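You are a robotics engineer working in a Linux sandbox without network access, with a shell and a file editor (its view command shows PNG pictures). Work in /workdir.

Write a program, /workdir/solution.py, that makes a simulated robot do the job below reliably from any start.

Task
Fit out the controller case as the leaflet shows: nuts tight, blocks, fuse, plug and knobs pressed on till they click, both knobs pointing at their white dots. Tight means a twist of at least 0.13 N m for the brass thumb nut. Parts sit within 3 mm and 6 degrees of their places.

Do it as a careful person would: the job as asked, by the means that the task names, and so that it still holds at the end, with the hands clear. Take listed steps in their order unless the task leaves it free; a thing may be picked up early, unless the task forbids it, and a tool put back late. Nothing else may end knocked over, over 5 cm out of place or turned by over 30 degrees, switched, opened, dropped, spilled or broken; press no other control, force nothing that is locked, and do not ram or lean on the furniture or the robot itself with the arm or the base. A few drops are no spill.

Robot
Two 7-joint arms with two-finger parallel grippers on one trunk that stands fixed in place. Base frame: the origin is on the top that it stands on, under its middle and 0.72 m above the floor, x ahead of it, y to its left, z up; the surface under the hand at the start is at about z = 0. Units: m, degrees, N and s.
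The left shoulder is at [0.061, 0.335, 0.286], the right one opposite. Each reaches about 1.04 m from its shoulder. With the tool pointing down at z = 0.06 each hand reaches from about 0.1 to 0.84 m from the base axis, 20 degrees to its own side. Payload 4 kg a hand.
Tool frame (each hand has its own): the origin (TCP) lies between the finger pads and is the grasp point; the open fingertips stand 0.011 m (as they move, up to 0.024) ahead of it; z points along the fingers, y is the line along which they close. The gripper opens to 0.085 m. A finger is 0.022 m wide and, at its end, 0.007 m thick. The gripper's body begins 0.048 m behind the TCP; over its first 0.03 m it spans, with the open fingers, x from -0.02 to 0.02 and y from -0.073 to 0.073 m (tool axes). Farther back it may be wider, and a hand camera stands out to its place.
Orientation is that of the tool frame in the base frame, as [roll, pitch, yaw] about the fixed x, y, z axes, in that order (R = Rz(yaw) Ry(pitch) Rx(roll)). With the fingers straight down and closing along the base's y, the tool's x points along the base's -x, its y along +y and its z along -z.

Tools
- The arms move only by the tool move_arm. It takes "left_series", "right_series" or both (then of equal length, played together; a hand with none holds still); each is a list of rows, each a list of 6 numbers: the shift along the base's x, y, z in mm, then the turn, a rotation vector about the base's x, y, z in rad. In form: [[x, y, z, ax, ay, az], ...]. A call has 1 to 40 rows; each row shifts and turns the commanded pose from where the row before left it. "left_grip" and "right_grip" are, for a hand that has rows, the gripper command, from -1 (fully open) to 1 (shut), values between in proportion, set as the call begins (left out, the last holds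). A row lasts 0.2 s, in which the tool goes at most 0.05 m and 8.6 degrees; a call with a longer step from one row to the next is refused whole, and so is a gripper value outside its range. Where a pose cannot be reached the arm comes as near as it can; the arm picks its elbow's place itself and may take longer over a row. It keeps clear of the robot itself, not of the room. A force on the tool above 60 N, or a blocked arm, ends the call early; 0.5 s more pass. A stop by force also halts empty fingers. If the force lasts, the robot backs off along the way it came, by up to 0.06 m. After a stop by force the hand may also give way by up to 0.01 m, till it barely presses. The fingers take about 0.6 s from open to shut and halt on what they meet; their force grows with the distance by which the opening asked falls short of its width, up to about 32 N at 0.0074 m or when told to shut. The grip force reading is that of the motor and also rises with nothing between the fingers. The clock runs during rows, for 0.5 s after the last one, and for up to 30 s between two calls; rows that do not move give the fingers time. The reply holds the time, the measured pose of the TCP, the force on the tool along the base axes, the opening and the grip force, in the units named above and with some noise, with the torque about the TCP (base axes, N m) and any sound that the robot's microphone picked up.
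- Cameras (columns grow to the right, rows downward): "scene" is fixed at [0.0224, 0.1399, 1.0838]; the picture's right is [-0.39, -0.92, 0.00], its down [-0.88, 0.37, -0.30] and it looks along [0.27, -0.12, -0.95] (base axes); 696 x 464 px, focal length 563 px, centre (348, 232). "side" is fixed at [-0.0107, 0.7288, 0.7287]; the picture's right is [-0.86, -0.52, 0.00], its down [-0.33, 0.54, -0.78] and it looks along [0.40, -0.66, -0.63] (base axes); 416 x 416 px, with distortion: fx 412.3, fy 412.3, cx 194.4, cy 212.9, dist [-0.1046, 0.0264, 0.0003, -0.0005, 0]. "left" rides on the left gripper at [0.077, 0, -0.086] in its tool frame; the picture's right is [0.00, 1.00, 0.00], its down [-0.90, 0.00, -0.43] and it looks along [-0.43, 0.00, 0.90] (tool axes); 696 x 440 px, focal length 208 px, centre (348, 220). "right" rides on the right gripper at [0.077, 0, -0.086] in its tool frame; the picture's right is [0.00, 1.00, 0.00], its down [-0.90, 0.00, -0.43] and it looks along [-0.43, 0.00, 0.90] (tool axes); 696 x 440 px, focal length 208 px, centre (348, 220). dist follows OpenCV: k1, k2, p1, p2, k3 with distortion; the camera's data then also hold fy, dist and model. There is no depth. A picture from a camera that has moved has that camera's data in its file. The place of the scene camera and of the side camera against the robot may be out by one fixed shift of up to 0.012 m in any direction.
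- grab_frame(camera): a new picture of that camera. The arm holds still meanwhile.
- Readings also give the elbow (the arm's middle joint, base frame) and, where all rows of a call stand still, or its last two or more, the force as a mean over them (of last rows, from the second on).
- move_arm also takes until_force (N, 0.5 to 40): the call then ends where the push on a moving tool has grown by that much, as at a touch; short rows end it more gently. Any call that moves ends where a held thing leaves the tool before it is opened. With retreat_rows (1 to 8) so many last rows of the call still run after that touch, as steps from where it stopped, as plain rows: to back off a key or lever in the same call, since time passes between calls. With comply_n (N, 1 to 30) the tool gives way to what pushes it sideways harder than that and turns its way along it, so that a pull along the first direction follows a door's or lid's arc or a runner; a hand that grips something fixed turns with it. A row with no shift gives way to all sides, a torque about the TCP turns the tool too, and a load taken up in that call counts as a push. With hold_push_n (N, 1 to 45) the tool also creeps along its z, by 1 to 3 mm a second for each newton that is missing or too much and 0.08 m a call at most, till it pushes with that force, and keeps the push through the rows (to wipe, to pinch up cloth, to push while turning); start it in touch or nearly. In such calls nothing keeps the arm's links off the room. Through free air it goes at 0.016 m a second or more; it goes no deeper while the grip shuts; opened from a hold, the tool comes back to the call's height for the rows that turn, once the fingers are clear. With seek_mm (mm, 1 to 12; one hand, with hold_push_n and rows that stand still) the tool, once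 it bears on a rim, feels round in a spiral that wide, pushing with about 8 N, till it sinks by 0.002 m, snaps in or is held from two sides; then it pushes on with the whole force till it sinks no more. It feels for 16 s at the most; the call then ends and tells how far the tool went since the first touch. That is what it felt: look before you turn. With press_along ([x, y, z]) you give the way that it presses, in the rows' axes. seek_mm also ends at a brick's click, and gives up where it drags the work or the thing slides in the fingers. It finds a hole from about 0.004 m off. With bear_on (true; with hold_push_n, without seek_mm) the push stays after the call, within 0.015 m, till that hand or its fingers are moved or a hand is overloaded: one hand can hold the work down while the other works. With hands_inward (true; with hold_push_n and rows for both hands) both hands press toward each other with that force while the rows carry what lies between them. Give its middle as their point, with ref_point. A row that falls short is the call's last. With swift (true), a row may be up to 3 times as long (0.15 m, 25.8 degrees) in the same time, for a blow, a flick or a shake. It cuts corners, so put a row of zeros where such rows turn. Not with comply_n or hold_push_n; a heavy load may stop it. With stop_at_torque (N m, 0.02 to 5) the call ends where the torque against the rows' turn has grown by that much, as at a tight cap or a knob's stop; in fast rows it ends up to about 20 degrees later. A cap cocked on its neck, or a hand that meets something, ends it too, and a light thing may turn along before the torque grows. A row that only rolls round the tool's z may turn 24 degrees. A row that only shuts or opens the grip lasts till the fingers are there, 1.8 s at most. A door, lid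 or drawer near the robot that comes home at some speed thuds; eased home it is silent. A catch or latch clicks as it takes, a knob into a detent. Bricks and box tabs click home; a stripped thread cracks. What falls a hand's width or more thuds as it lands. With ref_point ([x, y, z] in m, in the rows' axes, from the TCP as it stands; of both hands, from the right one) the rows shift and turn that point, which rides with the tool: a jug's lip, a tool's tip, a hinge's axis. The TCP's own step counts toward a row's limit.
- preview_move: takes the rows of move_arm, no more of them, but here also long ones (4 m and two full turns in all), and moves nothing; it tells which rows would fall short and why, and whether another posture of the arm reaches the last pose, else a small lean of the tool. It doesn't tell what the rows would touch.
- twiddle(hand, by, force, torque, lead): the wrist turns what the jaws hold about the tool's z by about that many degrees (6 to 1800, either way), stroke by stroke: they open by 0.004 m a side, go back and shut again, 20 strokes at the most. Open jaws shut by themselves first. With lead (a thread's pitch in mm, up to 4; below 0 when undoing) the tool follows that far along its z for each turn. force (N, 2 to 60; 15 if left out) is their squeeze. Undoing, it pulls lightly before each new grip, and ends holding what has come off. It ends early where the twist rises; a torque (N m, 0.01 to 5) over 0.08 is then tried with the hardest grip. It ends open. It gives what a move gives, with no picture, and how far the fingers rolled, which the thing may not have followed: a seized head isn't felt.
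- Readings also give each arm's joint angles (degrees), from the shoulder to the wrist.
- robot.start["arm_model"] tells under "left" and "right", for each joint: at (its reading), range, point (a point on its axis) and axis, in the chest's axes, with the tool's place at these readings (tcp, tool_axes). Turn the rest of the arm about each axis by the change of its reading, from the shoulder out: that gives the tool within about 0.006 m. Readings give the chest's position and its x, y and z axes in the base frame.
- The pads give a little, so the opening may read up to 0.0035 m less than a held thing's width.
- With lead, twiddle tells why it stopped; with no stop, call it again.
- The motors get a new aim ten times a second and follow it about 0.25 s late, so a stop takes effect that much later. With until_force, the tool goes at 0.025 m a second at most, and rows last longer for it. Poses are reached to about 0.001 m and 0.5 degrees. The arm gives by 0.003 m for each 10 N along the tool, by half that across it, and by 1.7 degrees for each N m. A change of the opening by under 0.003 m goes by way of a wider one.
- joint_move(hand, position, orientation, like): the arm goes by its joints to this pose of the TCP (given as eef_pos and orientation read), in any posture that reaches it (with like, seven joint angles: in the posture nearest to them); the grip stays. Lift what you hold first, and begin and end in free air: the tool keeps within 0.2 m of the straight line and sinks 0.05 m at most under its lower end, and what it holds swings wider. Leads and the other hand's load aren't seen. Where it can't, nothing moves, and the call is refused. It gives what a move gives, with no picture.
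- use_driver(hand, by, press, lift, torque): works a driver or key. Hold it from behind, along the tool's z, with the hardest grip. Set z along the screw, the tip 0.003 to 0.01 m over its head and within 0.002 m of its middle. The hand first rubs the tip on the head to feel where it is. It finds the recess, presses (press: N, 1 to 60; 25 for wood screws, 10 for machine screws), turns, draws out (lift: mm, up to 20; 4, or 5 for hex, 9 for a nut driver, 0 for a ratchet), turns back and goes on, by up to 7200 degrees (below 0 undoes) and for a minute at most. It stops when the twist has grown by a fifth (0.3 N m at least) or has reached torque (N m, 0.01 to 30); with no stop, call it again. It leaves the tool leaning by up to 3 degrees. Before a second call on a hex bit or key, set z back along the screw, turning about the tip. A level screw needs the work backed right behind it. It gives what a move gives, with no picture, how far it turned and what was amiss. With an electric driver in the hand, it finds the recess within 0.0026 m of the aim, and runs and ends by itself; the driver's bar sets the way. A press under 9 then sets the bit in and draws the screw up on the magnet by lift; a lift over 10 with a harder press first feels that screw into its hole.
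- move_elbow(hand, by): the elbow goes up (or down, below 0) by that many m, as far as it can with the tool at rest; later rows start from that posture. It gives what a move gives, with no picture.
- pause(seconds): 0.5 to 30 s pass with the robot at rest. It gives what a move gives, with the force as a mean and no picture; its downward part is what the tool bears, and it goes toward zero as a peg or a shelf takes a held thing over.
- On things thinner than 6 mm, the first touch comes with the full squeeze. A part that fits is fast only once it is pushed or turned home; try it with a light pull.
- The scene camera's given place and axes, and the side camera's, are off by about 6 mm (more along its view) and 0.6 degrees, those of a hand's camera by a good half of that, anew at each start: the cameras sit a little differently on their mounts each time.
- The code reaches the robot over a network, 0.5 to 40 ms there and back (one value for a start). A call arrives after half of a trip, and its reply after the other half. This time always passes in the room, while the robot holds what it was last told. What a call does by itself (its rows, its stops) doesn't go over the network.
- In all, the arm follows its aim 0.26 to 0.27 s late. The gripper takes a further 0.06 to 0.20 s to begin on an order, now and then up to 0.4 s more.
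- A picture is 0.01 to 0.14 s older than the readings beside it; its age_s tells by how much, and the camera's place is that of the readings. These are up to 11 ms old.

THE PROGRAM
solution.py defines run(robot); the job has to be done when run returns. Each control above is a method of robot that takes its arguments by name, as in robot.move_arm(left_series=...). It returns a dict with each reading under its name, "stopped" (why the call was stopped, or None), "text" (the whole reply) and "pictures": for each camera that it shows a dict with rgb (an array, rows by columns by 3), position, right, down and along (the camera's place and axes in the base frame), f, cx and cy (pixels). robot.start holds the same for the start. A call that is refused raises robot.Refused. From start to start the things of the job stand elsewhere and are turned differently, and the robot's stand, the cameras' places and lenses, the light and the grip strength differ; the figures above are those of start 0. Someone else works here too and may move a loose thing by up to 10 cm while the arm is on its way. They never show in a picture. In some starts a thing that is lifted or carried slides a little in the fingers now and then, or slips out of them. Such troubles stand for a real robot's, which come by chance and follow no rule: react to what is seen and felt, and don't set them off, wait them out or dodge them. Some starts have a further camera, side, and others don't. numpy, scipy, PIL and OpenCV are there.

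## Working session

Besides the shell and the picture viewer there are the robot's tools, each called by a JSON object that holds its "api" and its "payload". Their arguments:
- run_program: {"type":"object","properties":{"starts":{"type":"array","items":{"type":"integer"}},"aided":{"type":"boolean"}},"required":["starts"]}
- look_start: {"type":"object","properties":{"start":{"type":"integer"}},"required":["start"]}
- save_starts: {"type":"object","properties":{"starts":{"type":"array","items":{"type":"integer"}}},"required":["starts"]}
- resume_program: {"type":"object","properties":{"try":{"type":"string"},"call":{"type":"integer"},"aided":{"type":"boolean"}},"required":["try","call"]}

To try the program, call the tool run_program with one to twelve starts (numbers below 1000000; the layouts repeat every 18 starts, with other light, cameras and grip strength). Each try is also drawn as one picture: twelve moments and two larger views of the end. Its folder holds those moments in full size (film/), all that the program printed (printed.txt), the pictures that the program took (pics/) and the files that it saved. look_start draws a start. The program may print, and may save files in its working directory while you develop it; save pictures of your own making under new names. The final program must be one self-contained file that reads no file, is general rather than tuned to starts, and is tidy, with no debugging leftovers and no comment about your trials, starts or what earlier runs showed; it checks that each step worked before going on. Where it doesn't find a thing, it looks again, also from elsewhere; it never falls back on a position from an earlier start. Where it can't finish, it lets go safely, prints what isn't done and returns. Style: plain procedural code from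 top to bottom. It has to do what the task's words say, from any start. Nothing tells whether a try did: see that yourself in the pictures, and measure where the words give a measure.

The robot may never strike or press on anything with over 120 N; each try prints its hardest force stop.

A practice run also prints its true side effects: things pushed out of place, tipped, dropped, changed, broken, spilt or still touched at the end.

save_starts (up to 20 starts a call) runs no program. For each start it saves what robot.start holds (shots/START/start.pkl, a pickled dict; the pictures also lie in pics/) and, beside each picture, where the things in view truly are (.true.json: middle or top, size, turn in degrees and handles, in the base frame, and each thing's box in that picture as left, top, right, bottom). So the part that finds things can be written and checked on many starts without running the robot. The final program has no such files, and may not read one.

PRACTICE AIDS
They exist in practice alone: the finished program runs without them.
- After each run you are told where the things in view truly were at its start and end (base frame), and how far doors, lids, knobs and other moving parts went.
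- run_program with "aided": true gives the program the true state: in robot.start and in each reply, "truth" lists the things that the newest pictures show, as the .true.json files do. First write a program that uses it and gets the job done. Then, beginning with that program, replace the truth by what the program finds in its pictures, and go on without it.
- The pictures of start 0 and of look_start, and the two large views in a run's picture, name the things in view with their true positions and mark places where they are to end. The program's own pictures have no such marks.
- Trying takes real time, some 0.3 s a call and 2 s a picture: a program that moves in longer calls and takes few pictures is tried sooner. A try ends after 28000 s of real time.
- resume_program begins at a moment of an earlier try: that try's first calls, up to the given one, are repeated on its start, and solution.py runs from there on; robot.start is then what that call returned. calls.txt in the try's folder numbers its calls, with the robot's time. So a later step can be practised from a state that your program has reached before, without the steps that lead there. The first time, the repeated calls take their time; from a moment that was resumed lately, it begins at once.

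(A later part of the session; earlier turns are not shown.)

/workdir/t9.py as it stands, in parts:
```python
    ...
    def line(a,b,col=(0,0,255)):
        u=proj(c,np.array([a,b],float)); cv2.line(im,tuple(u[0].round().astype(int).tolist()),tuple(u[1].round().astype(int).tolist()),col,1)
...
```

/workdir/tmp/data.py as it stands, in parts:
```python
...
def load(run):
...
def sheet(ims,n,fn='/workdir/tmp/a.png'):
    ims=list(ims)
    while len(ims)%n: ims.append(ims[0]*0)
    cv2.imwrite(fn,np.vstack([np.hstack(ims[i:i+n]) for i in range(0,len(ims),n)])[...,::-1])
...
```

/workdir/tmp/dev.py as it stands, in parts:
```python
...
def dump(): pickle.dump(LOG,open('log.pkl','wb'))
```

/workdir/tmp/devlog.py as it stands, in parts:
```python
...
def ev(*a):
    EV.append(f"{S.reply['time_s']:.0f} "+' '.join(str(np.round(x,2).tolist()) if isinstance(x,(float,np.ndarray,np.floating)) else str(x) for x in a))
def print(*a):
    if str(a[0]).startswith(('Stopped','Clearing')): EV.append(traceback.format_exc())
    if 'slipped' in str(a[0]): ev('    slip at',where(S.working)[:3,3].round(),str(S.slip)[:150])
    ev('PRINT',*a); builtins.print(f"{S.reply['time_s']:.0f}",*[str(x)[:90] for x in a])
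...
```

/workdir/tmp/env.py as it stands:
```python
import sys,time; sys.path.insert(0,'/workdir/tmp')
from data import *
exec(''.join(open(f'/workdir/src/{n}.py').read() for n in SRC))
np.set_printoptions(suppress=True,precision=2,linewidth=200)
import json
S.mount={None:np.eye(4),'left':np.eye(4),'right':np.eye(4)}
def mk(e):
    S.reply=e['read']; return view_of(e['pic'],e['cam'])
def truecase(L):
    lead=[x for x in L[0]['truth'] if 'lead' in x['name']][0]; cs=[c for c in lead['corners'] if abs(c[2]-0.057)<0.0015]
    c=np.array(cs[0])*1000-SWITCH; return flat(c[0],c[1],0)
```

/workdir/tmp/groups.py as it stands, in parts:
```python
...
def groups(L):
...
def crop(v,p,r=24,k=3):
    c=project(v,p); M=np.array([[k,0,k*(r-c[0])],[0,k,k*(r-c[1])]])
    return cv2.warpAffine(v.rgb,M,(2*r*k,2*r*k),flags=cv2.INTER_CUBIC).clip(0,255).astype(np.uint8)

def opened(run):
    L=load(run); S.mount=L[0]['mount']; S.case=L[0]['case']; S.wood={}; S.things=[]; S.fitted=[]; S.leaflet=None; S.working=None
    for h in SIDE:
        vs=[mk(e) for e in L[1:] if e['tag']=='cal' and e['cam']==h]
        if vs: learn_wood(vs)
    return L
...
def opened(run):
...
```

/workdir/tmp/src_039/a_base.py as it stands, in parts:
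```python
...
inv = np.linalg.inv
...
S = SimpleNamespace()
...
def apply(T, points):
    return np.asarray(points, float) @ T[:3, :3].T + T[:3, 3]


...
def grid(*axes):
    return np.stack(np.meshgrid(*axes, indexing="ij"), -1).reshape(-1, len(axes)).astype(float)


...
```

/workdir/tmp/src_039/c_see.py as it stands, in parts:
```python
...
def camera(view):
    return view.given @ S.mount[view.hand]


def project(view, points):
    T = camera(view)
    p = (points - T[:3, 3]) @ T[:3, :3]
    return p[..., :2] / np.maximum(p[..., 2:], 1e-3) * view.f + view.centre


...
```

```bash
cd /workdir; cat > tmp/x3.py <<'E'
import glob,re
for r in sorted(glob.glob('runs/03[3-9]_*')):
    try: ls=open(r+'/ev.txt').read().split('\n')
    except: continue
    if r.endswith('t97'): continue
    n=sum('pick plug' in l for l in ls)
    if n<2: continue
    print('##',r,int(r.split('start')[1])%18)
    for l in ls:
        l=l.replace("'","")
        m=re.match(r'(\d+) inspect plug .*?-> (None|plug\[.*?\] y\S+ t\S+ q\S+)',l)
        if m: print('  ',m.group(1),'see',m.group(2)); continue
        if re.match(r'\d+ staging plug',l): print('     ',l.split('plug')[1][:70]); continue
        if 'pick plug' in l: print('     pick',re.sub(r'cost \d+ ','',l.split('plug')[1])[:90])
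        if 'PRINT plug' in l or 'thud' in l: print('     !',l[:80])
E
python tmp/x3.py | cut -c1-120 | head -150
```

```text
## runs/033_start22 4
   987 see plug[462, 150, 9] y-170 t0 q1.29
       (84, left, 0, [433.0, 198.0, 9.0], 1.0, -154)
     pick  left lean 0 w13 g33 across 10 [-14.0, 0.0, 22.0]
   1028 see plug[443, 186, 9] y-149 t0 q1.38
     pick  right lean 0 cost -3 w21 g41 across -59 [0.0, 0.0, 22.0]
     ! 1048 PRINT plug: the fingers didnt close on the plug alone
   1058 see plug[447, 179, 9] y-152 t0 q1.38
     pick  right lean 0 cost -18 w21 g41 across -62 [0.0, 0.0, 22.0]
     ! 1073 PRINT plug: the fingers didnt close on the plug alone
   1083 see plug[450, 171, 9] y-157 t0 q1.34
     pick  right lean 0 cost -17 w21 g41 across -67 [-0.0, 0.0, 22.0]
     ! 1099 PRINT plug: the fingers didnt close on the plug alone
   1108 see plug[453, 164, 9] y-159 t0 q1.12
     pick  right lean 0 w21 g33 across -69 [0.0, 0.0, 22.0]
## runs/033_start24 6
   990 see None
   1027 see plug[461, 137, 9] y-129 t0 q1.34
     pick  left lean 30 w21 g41 across 141 [-5.6, 0.0, 24.8]
     ! 1079 PRINT plug: the plug has shifted in the fingers
   1110 see plug[448, 164, 9] y-90 t0 q1.48
     pick  left lean 0 cost -45 w21 g41 across -180 [0.0, 0.0, 22.0]
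## runs/033_start30 12
   945 see plug[466, 137, 9] y144 t0 q1.39
       (156, left, 15, [442.0, 182.0, 9.0], 1.0, -201)
     pick  left lean 15 w13 g33 across 144 [11.1, 0.0, 27.8]
   984 see plug[443, 181, 9] y159 t0 q1.36
     pick  left lean 0 cost -45 w21 g41 across -111 [-0.0, 0.0, 22.0]
## runs/034_start19 1
   1026 see plug[663, -211, 9] y73 t0 q1.17
       (-37, right, 0, [595.0, -205.0, 9.0], 1.0, 87)
     pick  right lean 0 cost -37 w21 g41 across 163 [-0.0, 0.0, 22.0]
   1365 see plug[595, -206, 11] y88 t19 q1.55
     pick  right lean 15 w21 g31 across -2 [-2.3, 0.0, 23.6]
## runs/034_start25 7
   325 see None
   337 see plug[456, 183, 7] y-81 t90 q1.13
       (-41, right, 0, [124.0, 175.0, 6.0], -0.0, -149)
     pick  right lean 0 cost -41 w21 g41 across -171 [-0.0, 0.0, 20.0]
   1100 see plug[119, 174, 11] y-22 t91 q1.13
       (1126, right, 15, [122.0, 177.0, 7.0], 0.0, -200)
     pick  right lean 15 w18 g38 across 71 [7.8, 0.0, 20.7]
   1148 see plug[120, 175, 8] y-167 t93 q1.22
       (423, left, 45, [334.0, 223.0, 9.0], 1.0, -152)
     pick  left lean 45 w21 g41 across -166 [0.0, 0.0, 26.3]
   1206 see plug[331, 229, 9] y177 t0 q1.27
     pick  left lean 0 w21 g31 across -93 [0.0, 0.0, 22.0]
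## runs/034_start28 10
   870 see None
   882 see plug[430, 153, 9] y-25 t0 q1.38
       (98, right, 0, [262.0, 259.0, 9.0], 1.0, 32)
     pick  right lean 0 w13 g33 across -25 [-14.0, 0.0, 22.0]
   1180 see plug[263, 260, 9] y25 t0 q1.10
     pick  right lean 0 w21 g31 across -65 [0.0, 0.0, 22.0]
## runs/034_start31 13
   686 see plug[495, 178, 9] y-82 t0 q1.46
       (-50, right, 0, [315.0, 279.0, 9.0], 1.0, -29)
     pick  right lean 0 cost -50 w21 g41 across 8 [0.0, 0.0, 22.0]
   739 see plug[307, 282, 9] y-5 t0 q1.35
       (-51, right, 0, [111.0, 163.0, 9.0], 1.0, 63)
     pick  right lean 0 cost -51 w21 g41 across 85 [-0.0, 0.0, 22.0]
   1114 see plug[125, 156, 7] y75 t90 q1.10
       (978, right, 0, [96.0, 172.0, 6.0], 0.0, 30)
     pick  right lean 0 w21 g41 across -15 [0.0, 0.0, 20.0]
     ! 1144 PRINT plug: the fingers didnt close on the plug alone
   1156 see plug[116, 161, 11] y157 t96 q0.90
       None
       None
     ! 1156 PRINT plug: no hand can take the plug where it lies
   1171 see plug[117, 161, 13] y152 t90 q1.29
       (1162, right, 30, [118.0, 110.0, 7.0], 0.0, 77)
     pick  right lean 30 w18 g38 across 62 [5.9, 0.0, 22.8]
   1214 see plug[119, 110, 9] y167 t90 q1.46
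       (401, right, 45, [118.0, 110.0, 9.0], 1.0, -161)
     pick  right lean 45 w21 g41 across -26 [0.2, 0.0, 26.5]
     ! 1227 PRINT plug: the plug isnt where it was
   1240 see plug[119, 110, 9] y173 t91 q1.31
       (409, right, 45, [118.0, 110.0, 9.0], 1.0, -160)
     pick  right lean 45 w21 g41 across -25 [0.3, 0.0, 26.6]
     ! 1258 PRINT plug: the fingers didnt close on the plug alone
   1270 see plug[115, 103, 10] y-167 t92 q1.33
       (1097, right, 15, [118.0, 110.0, 7.0], -0.0, 51)
     pick  right lean 15 w18 g38 across 99 [7.7, 0.0, 21.1]
   1313 see plug[121, 104, 7] y74 t90 q1.24
       (473, right, 45, [118.0, 110.0, 9.0], 1.0, -167)
     pick  right lean 45 w21 g41 across -31 [-2.7, 0.0, 32.1]
     ! 1333 PRINT plug: the fingers didnt close on the plug alone
   1346 see plug[111, 100, 10] y-170 t92 q1.32
       (1130, right, 15, [118.0, 110.0, 7.0], 0.0, 45)
     pick  right lean 15 w18 g38 across 94 [7.6, 0.0, 21.4]
   1392 see plug[118, 102, 7] y76 t90 q1.30
       (429, right, 45, [118.0, 110.0, 9.0], 1.0, -166)
     pick  right lean 45 w21 g41 across -29 [-0.6, 0.0, 29.9]
     ! 1410 PRINT plug: the fingers didnt close on the plug alone
   1424 see plug[112, 94, 7] y97 t90 q1.14
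       (983, right, 0, [118.0, 110.0, 6.0], -0.0, 46)
     pick  right lean 0 w18 g38 across 97 [0.0, 0.0, 20.0]
   1473 see plug[118, 106, 7] y83 t90 q1.21
       (524, right, 45, [118.0, 110.0, 9.0], 1.0, -159)
     pick  right lean 45 w21 g41 across -22 [1.5, 0.0, 27.8]
     ! 1492 PRINT plug: the fingers didnt close on the plug alone
   1506 see plug[113, 100, 7] y105 t90 q1.16
       (1079, right, 0, [118.0, 110.0, 6.0], 0.0, 56)
     pick  right lean 0 w21 g41 across 15 [8.0, 0.0, 20.0]
   1552 see plug[119, 109, 7] y85 t90 q1.22
       (936, right, 0, [118.0, 110.0, 6.0], 0.0, 40)
     pick  right lean 0 w18 g38 across 85 [0.0, 0.0, 20.0]
   1593 see plug[121, 103, 7] y88 t90 q1.28
       (937, right, 0, [118.0, 110.0, 7.0], 0.0, 41)
     pick  right lean 0 w18 g38 across 88 [0.0, 0.0, 20.0]
   1632 see plug[122, 103, 7] y87 t90 q1.31
       (1042, right, 15, [118.0, 110.0, 6.0], 0.0, 40)
     pick  right lean 15 w18 g38 across -93 [-2.0, 0.0, 22.3]
     ! 1671     joint_move {} -> None [heard: thud] [143.8, 178.8, 128.1] F [-0.9, -0.1
   1678 see None
   1693 see plug[131, 220, 7] y40 t90 q1.11
       (1160, right, 15, [128.0, 217.0, 7.0], -0.0, 12)
     pick  right lean 15 w18 g38 across -125 [2.0, 0.0, 22.3]
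   1740 see plug[129, 213, 7] y36 t90 q1.08
       (408, right, 45, [130.0, 214.0, 9.0], 1.0, -205)
     pick  right lean 45 w21 g41 across -69 [0.8, 0.0, 28.5]
     ! 1759 PRINT plug: the fingers didnt close on the plug alone
   1774 see plug[123, 213, 9] y139 t89 q1.26
       (1111, right, 15, [127.0, 218.0, 7.0], -0.0, 7)
     pick  right lean 15 w18 g38 across -126 [-7.3, 0.0, 22.5]
   1815 see plug[125, 212, 7] y39 t90 q1.08
       (469, right, 45, [129.0, 216.0, 9.0], 1.0, -202)
     pick  right lean 45 w21 g41 across -66 [0.8, 0.0, 28.5]
     ! 1832 PRINT plug: the fingers didnt close on the plug alone
   1846 see plug[119, 208, 9] y155 t91 q1.21
       (1020, right, 15, [115.0, 204.0, 7.0], 0.0, 16)
     pick  right lean 15 w18 g38 across -121 [-1.6, 0.0, 20.5]
## runs/034_start33 15
   1288 see plug[443, -63, 9] y72 t0 q1.38
       (-53, right, 0, [397.0, -13.0, 9.0], 1.0, 88)
     pick  right lean 0 cost -53 w21 g41 across -18 [0.0, 0.0, 22.0]
   1376 see plug[397, -14, 10] y90 t6 q1.54
     pick  right lean 0 w21 g31 across -0 [0.0, 0.0, 22.3]
## runs/034_start45 9
   974 see plug[484, -178, 9] y-3 t0 q1.07
       (159, right, 15, [463.0, -126.0, 9.0], 1.0, 12)
     pick  right lean 15 w13 g33 across 177 [11.1, 0.0, 27.8]
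   1011 see plug[463, -127, 9] y12 t0 q1.23
     pick  right lean 0 w21 g31 across -78 [0.0, 0.0, 22.0]
## runs/035_start31 13
   1132 see plug[125, 156, 7] y74 t90 q1.12
       (1053, right, 0, [195.0, 210.0, 6.0], -0.0, -1)
     pick  right lean 0 w18 g38 across -106 [4.0, 0.0, 20.0] e [-34.0, 10.0, 4.0]
   1188 see plug[183, 222, 7] y38 t90 q1.10
       (685, left, 45, [366.0, 257.0, 9.0], 1.0, -243)Exception ignored on flushing sys.stdout:
BrokenPipeError: [Errno 32] Broken pipe
```

```bash
cd /workdir; python tmp/x3.py > tmp/x3.txt; awk '/035_start31/{p=1} p' tmp/x3.txt | cut -c1-110 | awk '/^##/{if(buf~/t[5-9][0-9] |t1[0-9][0-9] /)printf "%s",buf; buf=""} {buf=buf $0 "\n"} END{printf "%s",buf}' | head -90
```

```text
## runs/035_start31 13
   1132 see plug[125, 156, 7] y74 t90 q1.12
       (1053, right, 0, [195.0, 210.0, 6.0], -0.0, -1)
     pick  right lean 0 w18 g38 across -106 [4.0, 0.0, 20.0] e [-34.0, 10.0, 4.0]
   1188 see plug[183, 222, 7] y38 t90 q1.10
       (685, left, 45, [366.0, 257.0, 9.0], 1.0, -243)
     pick  left lean 45 w21 g41 across -52 [1.5, 0.0, 27.8] e [-28.0, -22.0, 4.0]
     ! 1226 PRINT plug: the plug slipped out of the fingers
   1237 see plug[167, 209, 7] y68 t90 q1.16
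       (810, left, 45, [383.0, 249.0, 9.0], 1.0, -240)
     pick  left lean 45 w21 g41 across -37 [1.5, 0.0, 27.8] e [17.0, 23.0, 28.0]
     ! 1256 PRINT plug: the fingers didnt close on the plug alone
   1268 see plug[168, 202, 7] y78 t90 q1.18
       (1158, right, 0, [195.0, 210.0, 6.0], 0.0, 24)
     pick  right lean 0 w21 g41 across -12 [8.0, 0.0, 20.0] e [0.0, 0.0, 40.0]
   1325 see plug[193, 211, 7] y-125 t90 q1.22
       (630, right, 45, [195.0, 210.0, 9.0], 1.0, 10)
     pick  right lean 45 w21 g41 across 145 [1.5, 0.0, 27.8] e [-16.0, -23.0, 28.0]
   1384 see plug[185, 209, 10] y-82 t95 q1.32
       (736, right, 45, [195.0, 210.0, 9.0], 1.0, 61)
     pick  right lean 45 w21 g41 across 109 [0.4, 0.0, 25.9] e [0.0, 0.0, 0.0]
     ! 1411 PRINT plug: the plug slipped out of the fingers
   1421 see None
   1434 see plug[107, 117, 9] y55 t0 q1.44
     pick  right lean 0 w21 g31 across -35 [0.0, 0.0, 22.0] e [0.0, 0.0, 0.0]
## runs/036_start43 7
   1087 see plug[456, 183, 7] y100 t90 q1.26
       (631, left, 45, [394.0, 269.0, 12.0], 1.0, -233)
     pick  left lean 45 w21 g41 across 10 [4.3, 0.0, 25.0] e [-5.0, 28.0, 28.0]
   1147 see plug[398, 268, 9] y120 t0 q1.54
     pick  left lean 0 w21 g31 across 30 [0.0, 0.0, 22.0] e [-0.0, 0.0, 40.0]
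## runs/036_start51 15
   1050 see plug[443, -62, 9] y72 t0 q1.38
       (-55, right, 0, [398.0, -13.0, 9.0], 1.0, 87)
     pick  right lean 0 cost -55 w21 g41 across -18 [0.0, 0.0, 22.0] e [0.0, 0.0, 0.0]
   1201 see plug[398, -14, 10] y89 t7 q1.48
     pick  right lean 0 w21 g31 across -1 [0.0, 0.0, 21.9] e [0.0, 0.0, 0.0]
## runs/037_start61 7
   1306 see plug[456, 183, 7] y99 t90 q1.19
       (619, left, 45, [394.0, 270.0, 12.0], 1.0, -233)
     pick  left lean 45 w21 g41 across 9 [4.3, 0.0, 25.0] e [-6.0, 35.0, 4.0]
   1365 see plug[395, 269, 9] y141 t0 q1.25
     pick  left lean 0 w21 g31 across 51 [-4.0, 0.0, 22.0] e [27.0, -22.0, 4.0]
     ! 1380 PRINT plug: the fingers didnt close on the plug alone
   1389 see plug[372, 280, 9] y160 t0 q1.25
     pick  left lean 0 w21 g31 across -110 [4.0, 0.0, 22.0] e [0.0, -0.0, 40.0]
## runs/037_start62 8
   1051 see plug[16, 111, 13] y-63 t41 q1.41
       (148, right, 15, [178.0, 232.0, 11.0], 1.0, -144)
     pick  right lean 15 w21 g41 across 20 [-3.4, 0.0, 17.7] e [-4.0, 10.0, 39.0]
   1107 see plug[178, 235, 9] y-158 t0 q1.15
     pick  right lean 15 w21 g31 across 112 [-6.3, 0.0, 23.2] e [0.0, 0.0, 0.0]
## runs/037_start64 10
   796 see plug[430, 152, 9] y-25 t0 q1.32
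       (137, right, 45, [261.0, 259.0, 9.0], 1.0, 32)
     pick  right lean 45 w21 g41 across 65 [8.6, 0.0, 23.6] e [0.0, 0.0, 0.0]
   1093 see None
   1108 see None
   1117 see None
   1160 see plug[262, 260, 9] y25 t0 q1.18
     pick  right lean 0 w21 g31 across 115 [4.0, 0.0, 22.0] e [0.0, 0.0, 0.0]
## runs/037_start68 14
   1048 see plug[454, 137, 9] y-6 t0 q1.33
       (320, left, 45, [413.0, 162.0, 9.0], 1.0, 7)
     pick  left lean 45 w13 g33 across -6 [-1.3, 0.0, 33.5] e [0.0, 0.0, 0.0]
   1089 see plug[413, 162, 9] y3 t0 q1.30
     pick  left lean 0 w21 g31 across -87 [-4.0, 0.0, 22.0] e [0.0, 0.0, 0.0]
## runs/038_start73 1
   748 see plug[663, -211, 9] y73 t0 q1.31
       (-43, right, 0, [596.0, -205.0, 9.0], 1.0, 87)
     pick  right lean 0 cost -43 w21 g41 across -17 [-0.0, 0.0, 22.0] e [0.0, 0.0, 0.0]
   1153 see plug[595, -205, 11] y90 t16 q1.55
     pick  right lean 15 w21 g31 across -0 [-6.2, 0.0, 22.8] e [0.0, 0.0, 0.0]
## runs/038_start76 4
   1054 see plug[462, 150, 9] y-170 t0 q1.38
       (106, left, 0, [432.0, 197.0, 9.0], 1.0, -154)
     pick  left lean 0 w13 g33 across -170 [-14.0, 0.0, 22.0] e [0.0, 0.0, 0.0]
   1090 see plug[433, 197, 9] y-153 t0 q1.26
     pick  left lean 0 w21 g31 across 117 [-4.0, 0.0, 22.0] e [31.0, 16.0, 4.0]
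     ! 1125 PRINT plug: the plug slipped out of the fingers
   1143 see None
   1155 see plug[508, 68, 40] y171 t86 q0.75
       None
       None
     ! 1155 PRINT plug: no hand can take the plug where it lies
   1168 see None
   1183 see None
   1199 see None
   1249 see None
   1256 see None
```

```bash
cd /workdir; export OMP_NUM_THREADS=1 OPENBLAS_NUM_THREADS=1; cat > tmp/x1.py <<'E'
exec(open('/workdir/tmp/groups.py').read())
L=opened('039_start90')
ims=[]
def wire(im,v,c,T,lo,hi,r,k,col):
    P=grid(*zip(lo,hi))
    for a,b in itertools.combinations(P,2):
        if (a!=b).sum()==1:
            u,w=((project(v,apply(T,[a,b]))-c+r)*k).round().astype(int)
            cv2.line(im,tuple(map(int,u)),tuple(map(int,w)),col,1)
for i in (92,93,94,107,117,95):
    e=L[i]; v=mk(e); p=apply(S.case,(121,0,45)); r,k=(60,4) if i not in(107,117) else (80,3)
    im=crop(v,p,r,k).copy(); c=project(v,p)
    for y in (-27,27): wire(im,v,c,S.case,(116,y-3,21),(126,y+3,55),r,k,(255,0,255))
    ims.append(im)
sheet(ims,3)
E
python tmp/x1.py
```

```text
cal 039_start90 [395.05  10.13] 0.09
```

View /workdir/tmp/a.png

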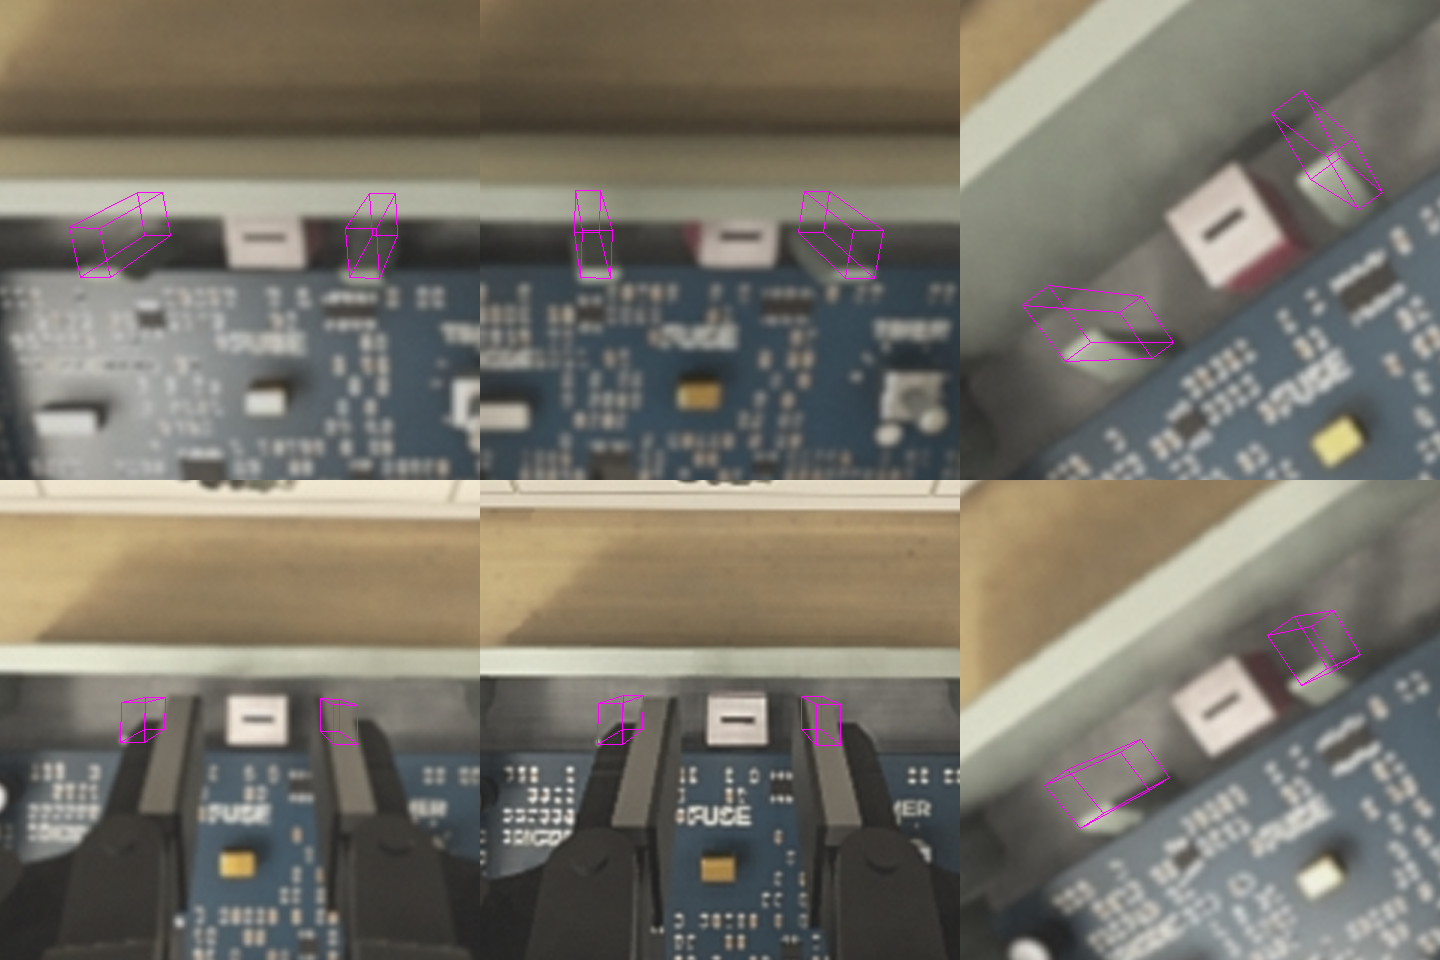

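```bash
cd /workdir; export OMP_NUM_THREADS=1 OPENBLAS_NUM_THREADS=1; sed -n 1,60p src/c_see.py; cat > tmp/x4.py <<'E'
exec(open('/workdir/tmp/groups.py').read())
V=[]
for run in ('039_start90','039_start97','039_start93','039_start96','039_start102','039_start103','039_start94'):
    L=load(run); S.mount=L[0]['mount']; S.case=L[0]['case']
    for e in L[1:]:
        if e['tag']=='cal' or (e['tag'] in('survey','side board') ):
            v=mk(e); V.append((inv(S.case)@camera(v),v.f,v.centre,v.rgb.astype(np.uint8),v.free,e['tag']))
pickle.dump(V,open('/workdir/tmp/caseviews.pkl','wb')); print(len(V))
for C,*_,tag in V[:40]: print(C[:3,3].round(),tag,end='; ')
E
python tmp/x4.py
```

```text
# ---------------------------------------------------------------- pictures

def view_of(picture, hand=None):
    """A picture with its camera. A hand's camera is placed by the tool's reading, and its fingers are masked."""
    given = shift(*np.array(picture["position"]) * 1000)
    given[:3, :3] = np.transpose([picture["right"], picture["down"], picture["along"]])
    rgb = picture["rgb"][:360 if hand else None].astype(np.float32)
    view = SimpleNamespace(rgb=rgb, given=given, hand=hand, f=picture["f"], free=np.ones(rgb.shape[:2], np.float32),
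                           centre=np.float32([picture["cx"], picture["cy"]]) - 0.5, hues={}, key=None)
    if hand:
        view.given = where(hand) @ shift(*LENS) @ turn("y", -25.5) @ turn("z", 90)
        balls = gripper(opening(hand))
        for side in (-1, 1):
            finger = balls[(balls[:, 3] == 0) & (balls[:, 1] * side >= 0), :3]
            for piece in (finger[finger[:, 2] > -25], finger[finger[:, 2] < -10]):
                hull = cv2.convexHull(project(view, apply(where(hand), piece)).astype(np.int32))
                cv2.fillConvexPoly(view.free, hull, 0)
        view.free = cv2.erode(view.free, np.ones((7, 7)))
    return view


def camera(view):
    return view.given @ S.mount[view.hand]


def project(view, points):
    T = camera(view)
    p = (points - T[:3, 3]) @ T[:3, :3]
    return p[..., :2] / np.maximum(p[..., 2:], 1e-3) * view.f + view.centre


def ground(view, pixels, z):
    """Where the rays through these pixels meet the level plane at height z."""
    T = camera(view)
    rays = (np.asarray(pixels) - view.centre) / view.f @ T[:3, :2].T + T[:3, 2]
    return T[:3, 3] + rays * (z - T[2, 3]) / np.minimum(rays[..., 2:], -1e-3)


def sample(image, pixels):
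    """The image's values at a 2-D array of pixel positions; zero outside."""
    pixels = np.clip(pixels, -9, 9999).astype(np.float32)
    return cv2.remap(image, pixels[..., 0], pixels[..., 1], cv2.INTER_LINEAR)


def plane(T, half_x, half_y, step):
    """A raster of points in the x-y plane of a frame, x along its columns."""
    x, y = np.meshgrid(np.arange(-half_x, half_x + step / 2, step), np.arange(-half_y, half_y + step / 2, step))
    return apply(T, np.stack([x, y, 0 * x], -1))


def sweep(feature, points, step, pattern, half, yaws):
    """The best score and flat pose of a pattern(x, y) on a feature map over a raster of points."""
    best = (-np.inf, None)
    for yaw in yaws:
        local = plane(turn("z", -yaw), half, half, step)
        template = pattern(local[..., 0], local[..., 1]).astype(np.float32)
        _, score, _, (i, j) = cv2.minMaxLoc(cv2.matchTemplate(feature, template, cv2.TM_CCORR))
        if score > best[0]:
176
[-57.  40. 401.] cal; [  3.  20. 291.] cal; [  4.  45. 227.] cal; [  3. -47. 227.] cal; [  4. -23. 291.] cal; [-56. -43. 401.] cal; [-56.  41. 396.] cal; [  4.  21. 286.] cal; [  4.  46. 222.] cal; [  4. -46. 222.] cal; [  5. -23. 286.] cal; [-56. -43. 396.] cal; [  70. -253.  336.] survey; [-150. -241.  336.] survey; [-198.  -26.  336.] survey; [-189.  146.  337.] survey; [ 25. 161. 337.] survey; [ 128. -344.  286.] side board; [ -34. -281.  286.] side board; [  79. -232.  287.] side board; [  45. -397.  286.] side board; [ 111. -251.  287.] side board; [ -39. -308.  286.] side board; [ -34. -295.  286.] side board; [  85. -262.  287.] side board; [  53. -143.  287.] side board; [-56. -37. 395.] cal; [  2. -17. 286.] cal; [  3. -42. 222.] cal; [ -1.  38. 224.] cal; [ -1.  15. 286.] cal; [-60.  35. 395.] cal; [-58.  37. 397.] cal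; [  2.  17. 288.] cal; [  3.  42. 224.] cal; [ -1. -43. 224.] cal; [  0. -19. 287.] cal; [-60. -39. 398.] cal; [  68. -246.  337.] survey; [-158. -179.  337.] survey; 
```

```bash
cd /workdir; export OMP_NUM_THREADS=1 OPENBLAS_NUM_THREADS=1; cat > tmp/x5.py <<'E'
import pickle,numpy as np,cv2
V=pickle.load(open('/workdir/tmp/caseviews.pkl','rb'))
def rect(v,P):
    C,f,c,rgb,free,_=v
    p=(P-C[:3,3])@C[:3,:3]; uv=(p[...,:2]/np.maximum(p[...,2:],1e-3)*f+c).astype(np.float32)
    return cv2.remap(rgb,uv[...,0],uv[...,1],cv2.INTER_CUBIC).astype(np.float32),cv2.remap(free,uv[...,0],uv[...,1],cv2.INTER_LINEAR)
k=4
rows=[]
for x0,x1 in((95,145),(-145,-75)):
  ims=[]
  for z in (21,34,42,48,54,60):
    x,y=np.meshgrid(np.arange(x0,x1,1/k),np.arange(-95,95,1/k),indexing='xy')
    P=np.stack([x,y,0*x+z],-1); s=0;w=0
    for v in V:
        if v[5]=='cal' and v[0][2,3]<300:
            im,fr=rect(v,P); m=im[fr>.9].mean((0,)) if (fr>.9).any() else 1
            s=s+im/np.mean(m)*120*fr[...,None]; w=w+fr[...,None]
    im=(s/np.maximum(w,1e-3)).clip(0,255).astype(np.uint8).copy()
    for gx in range(x0+5,x1,10): cv2.line(im,((gx-x0)*k,0),((gx-x0)*k,8),(255,0,0),1); cv2.putText(im,str(abs(gx)),((gx-x0)*k-12,20),0,.35,(255,0,0))
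    for gy in range(-90,91,10): cv2.line(im,(0,(gy+95)*k),(6,(gy+95)*k),(255,0,0),1); cv2.putText(im,str(gy),(7,(gy+95)*k+4),0,.35,(255,0,0))
    cv2.putText(im,f'z{z}',(60,740),0,.6,(255,255,0))
    ims.append(im)
  rows.append(np.hstack(ims))
W=max(r.shape[1] for r in rows)
cv2.imwrite('/workdir/tmp/a.png',np.vstack([np.pad(r,((0,0),(0,W-r.shape[1]),(0,0))) for r in rows])[...,::-1])
E
python tmp/x5.py
```

```text
(no output)
```

View /workdir/tmp/a.png

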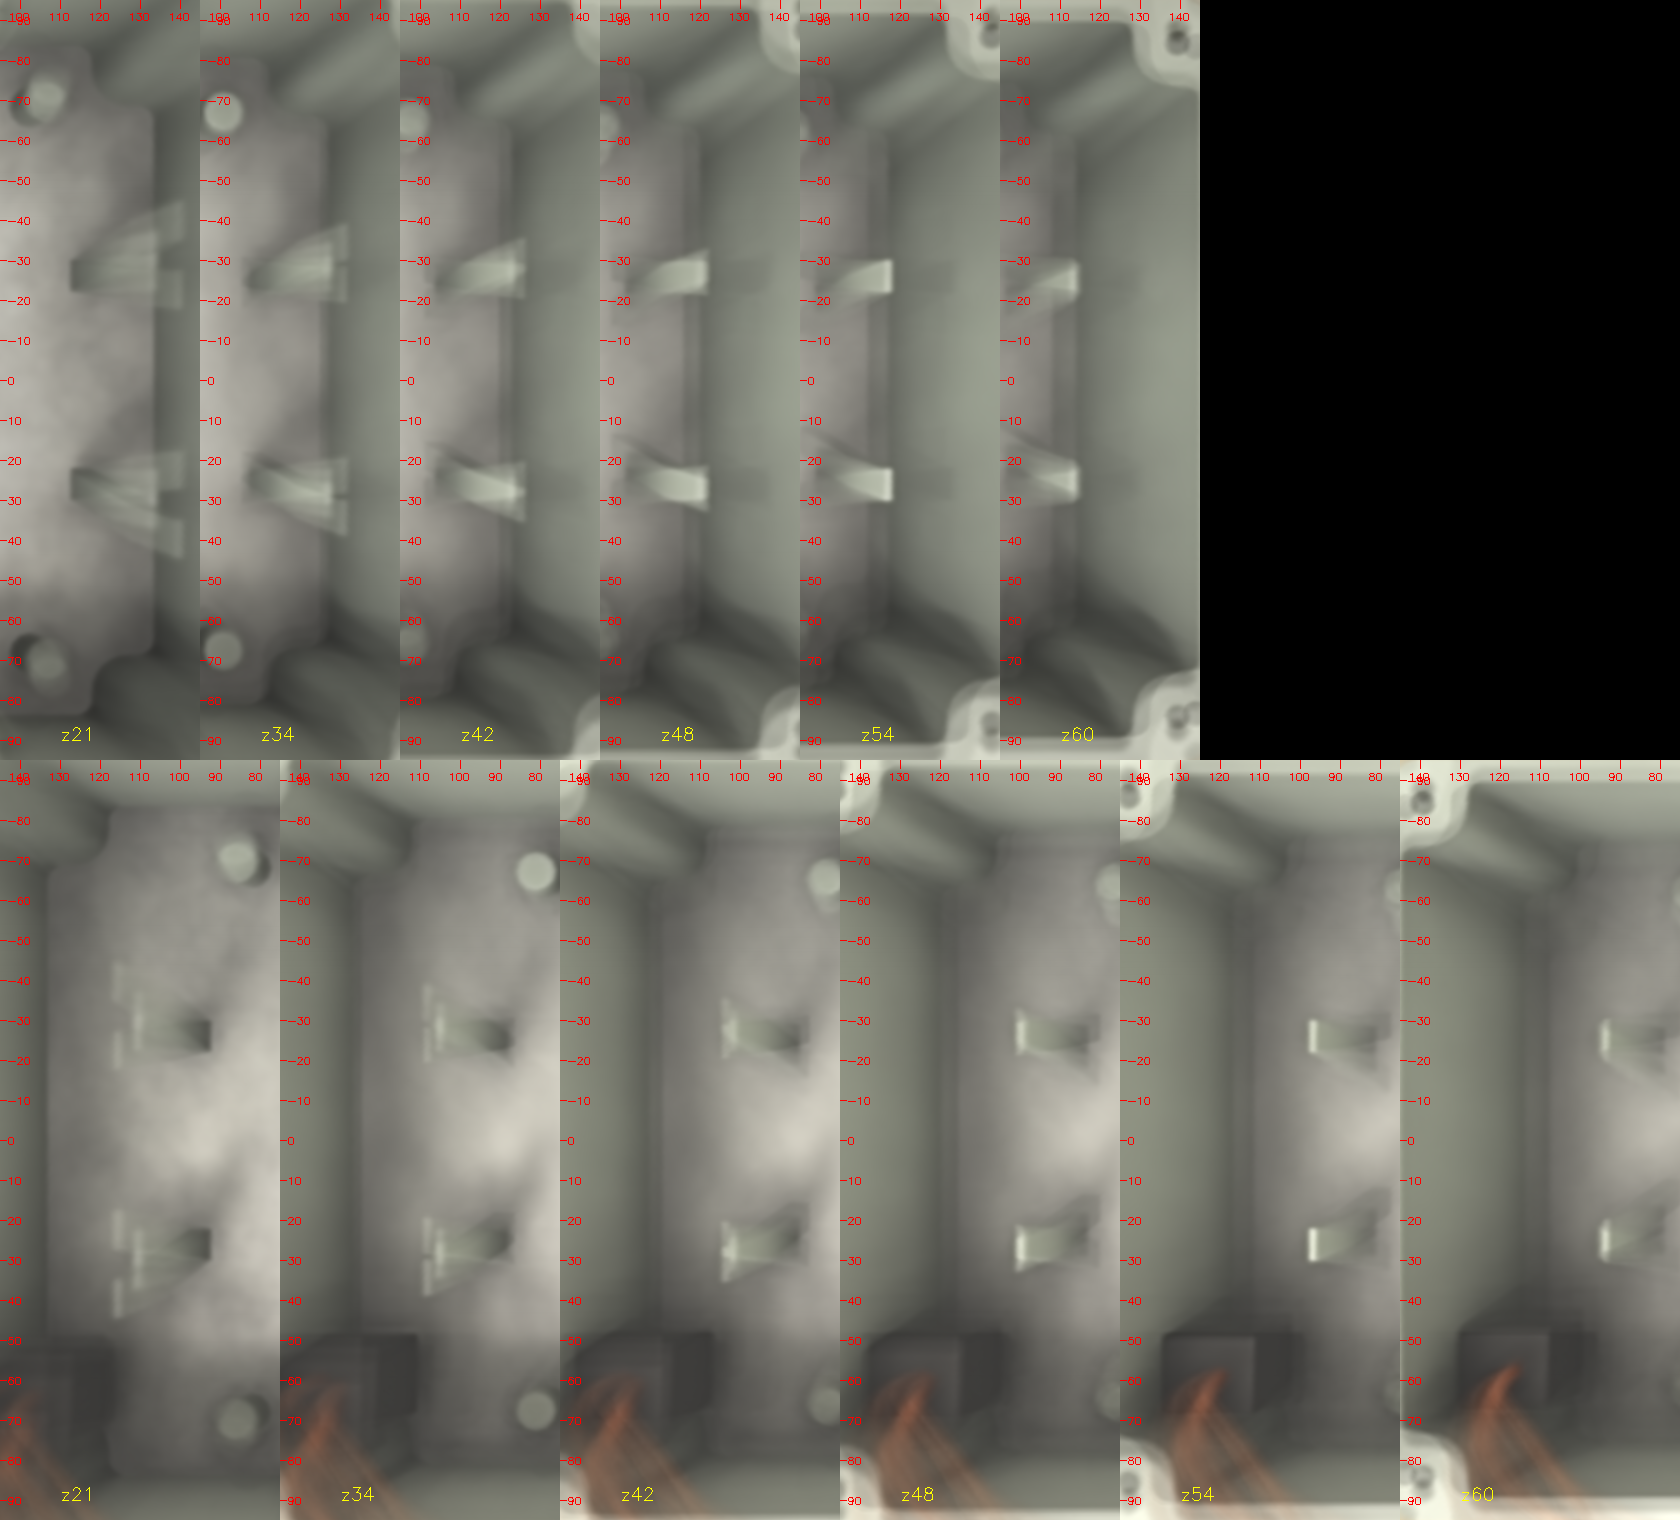

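```bash
cd /workdir; export OMP_NUM_THREADS=1 OPENBLAS_NUM_THREADS=1; cat > tmp/x6.py <<'E'
exec(open('/workdir/tmp/x5.py').read().split('k=4')[0])
k=3.5; ims=[]
for z in (21,54):
    x,y=np.meshgrid(np.arange(-150,150,1/k),np.arange(-95,95,1/k),indexing='xy')
    P=np.stack([x,y,0*x+z],-1); s=0;w=0
    for v in V:
        if v[5]=='cal':
            im,fr=rect(v,P); m=im[fr>.9].mean((0,)) if (fr>.9).any() else 1
            s=s+im/np.mean(m)*120*fr[...,None]; w=w+fr[...,None]
    im=(s/np.maximum(w,1e-3)).clip(0,255).astype(np.uint8).copy()
    for gx in range(-140,141,20): cv2.putText(im,str(gx),(int((gx+150)*k)-10,20),0,.35,(255,0,0))
    for gy in range(-80,91,20): cv2.putText(im,str(gy),(7,int((gy+95)*k)+4),0,.35,(255,0,0))
    ims.append(im)
cv2.imwrite('/workdir/tmp/a.png',np.vstack(ims)[...,::-1])
E
python tmp/x6.py
```

```text
(no output)
```

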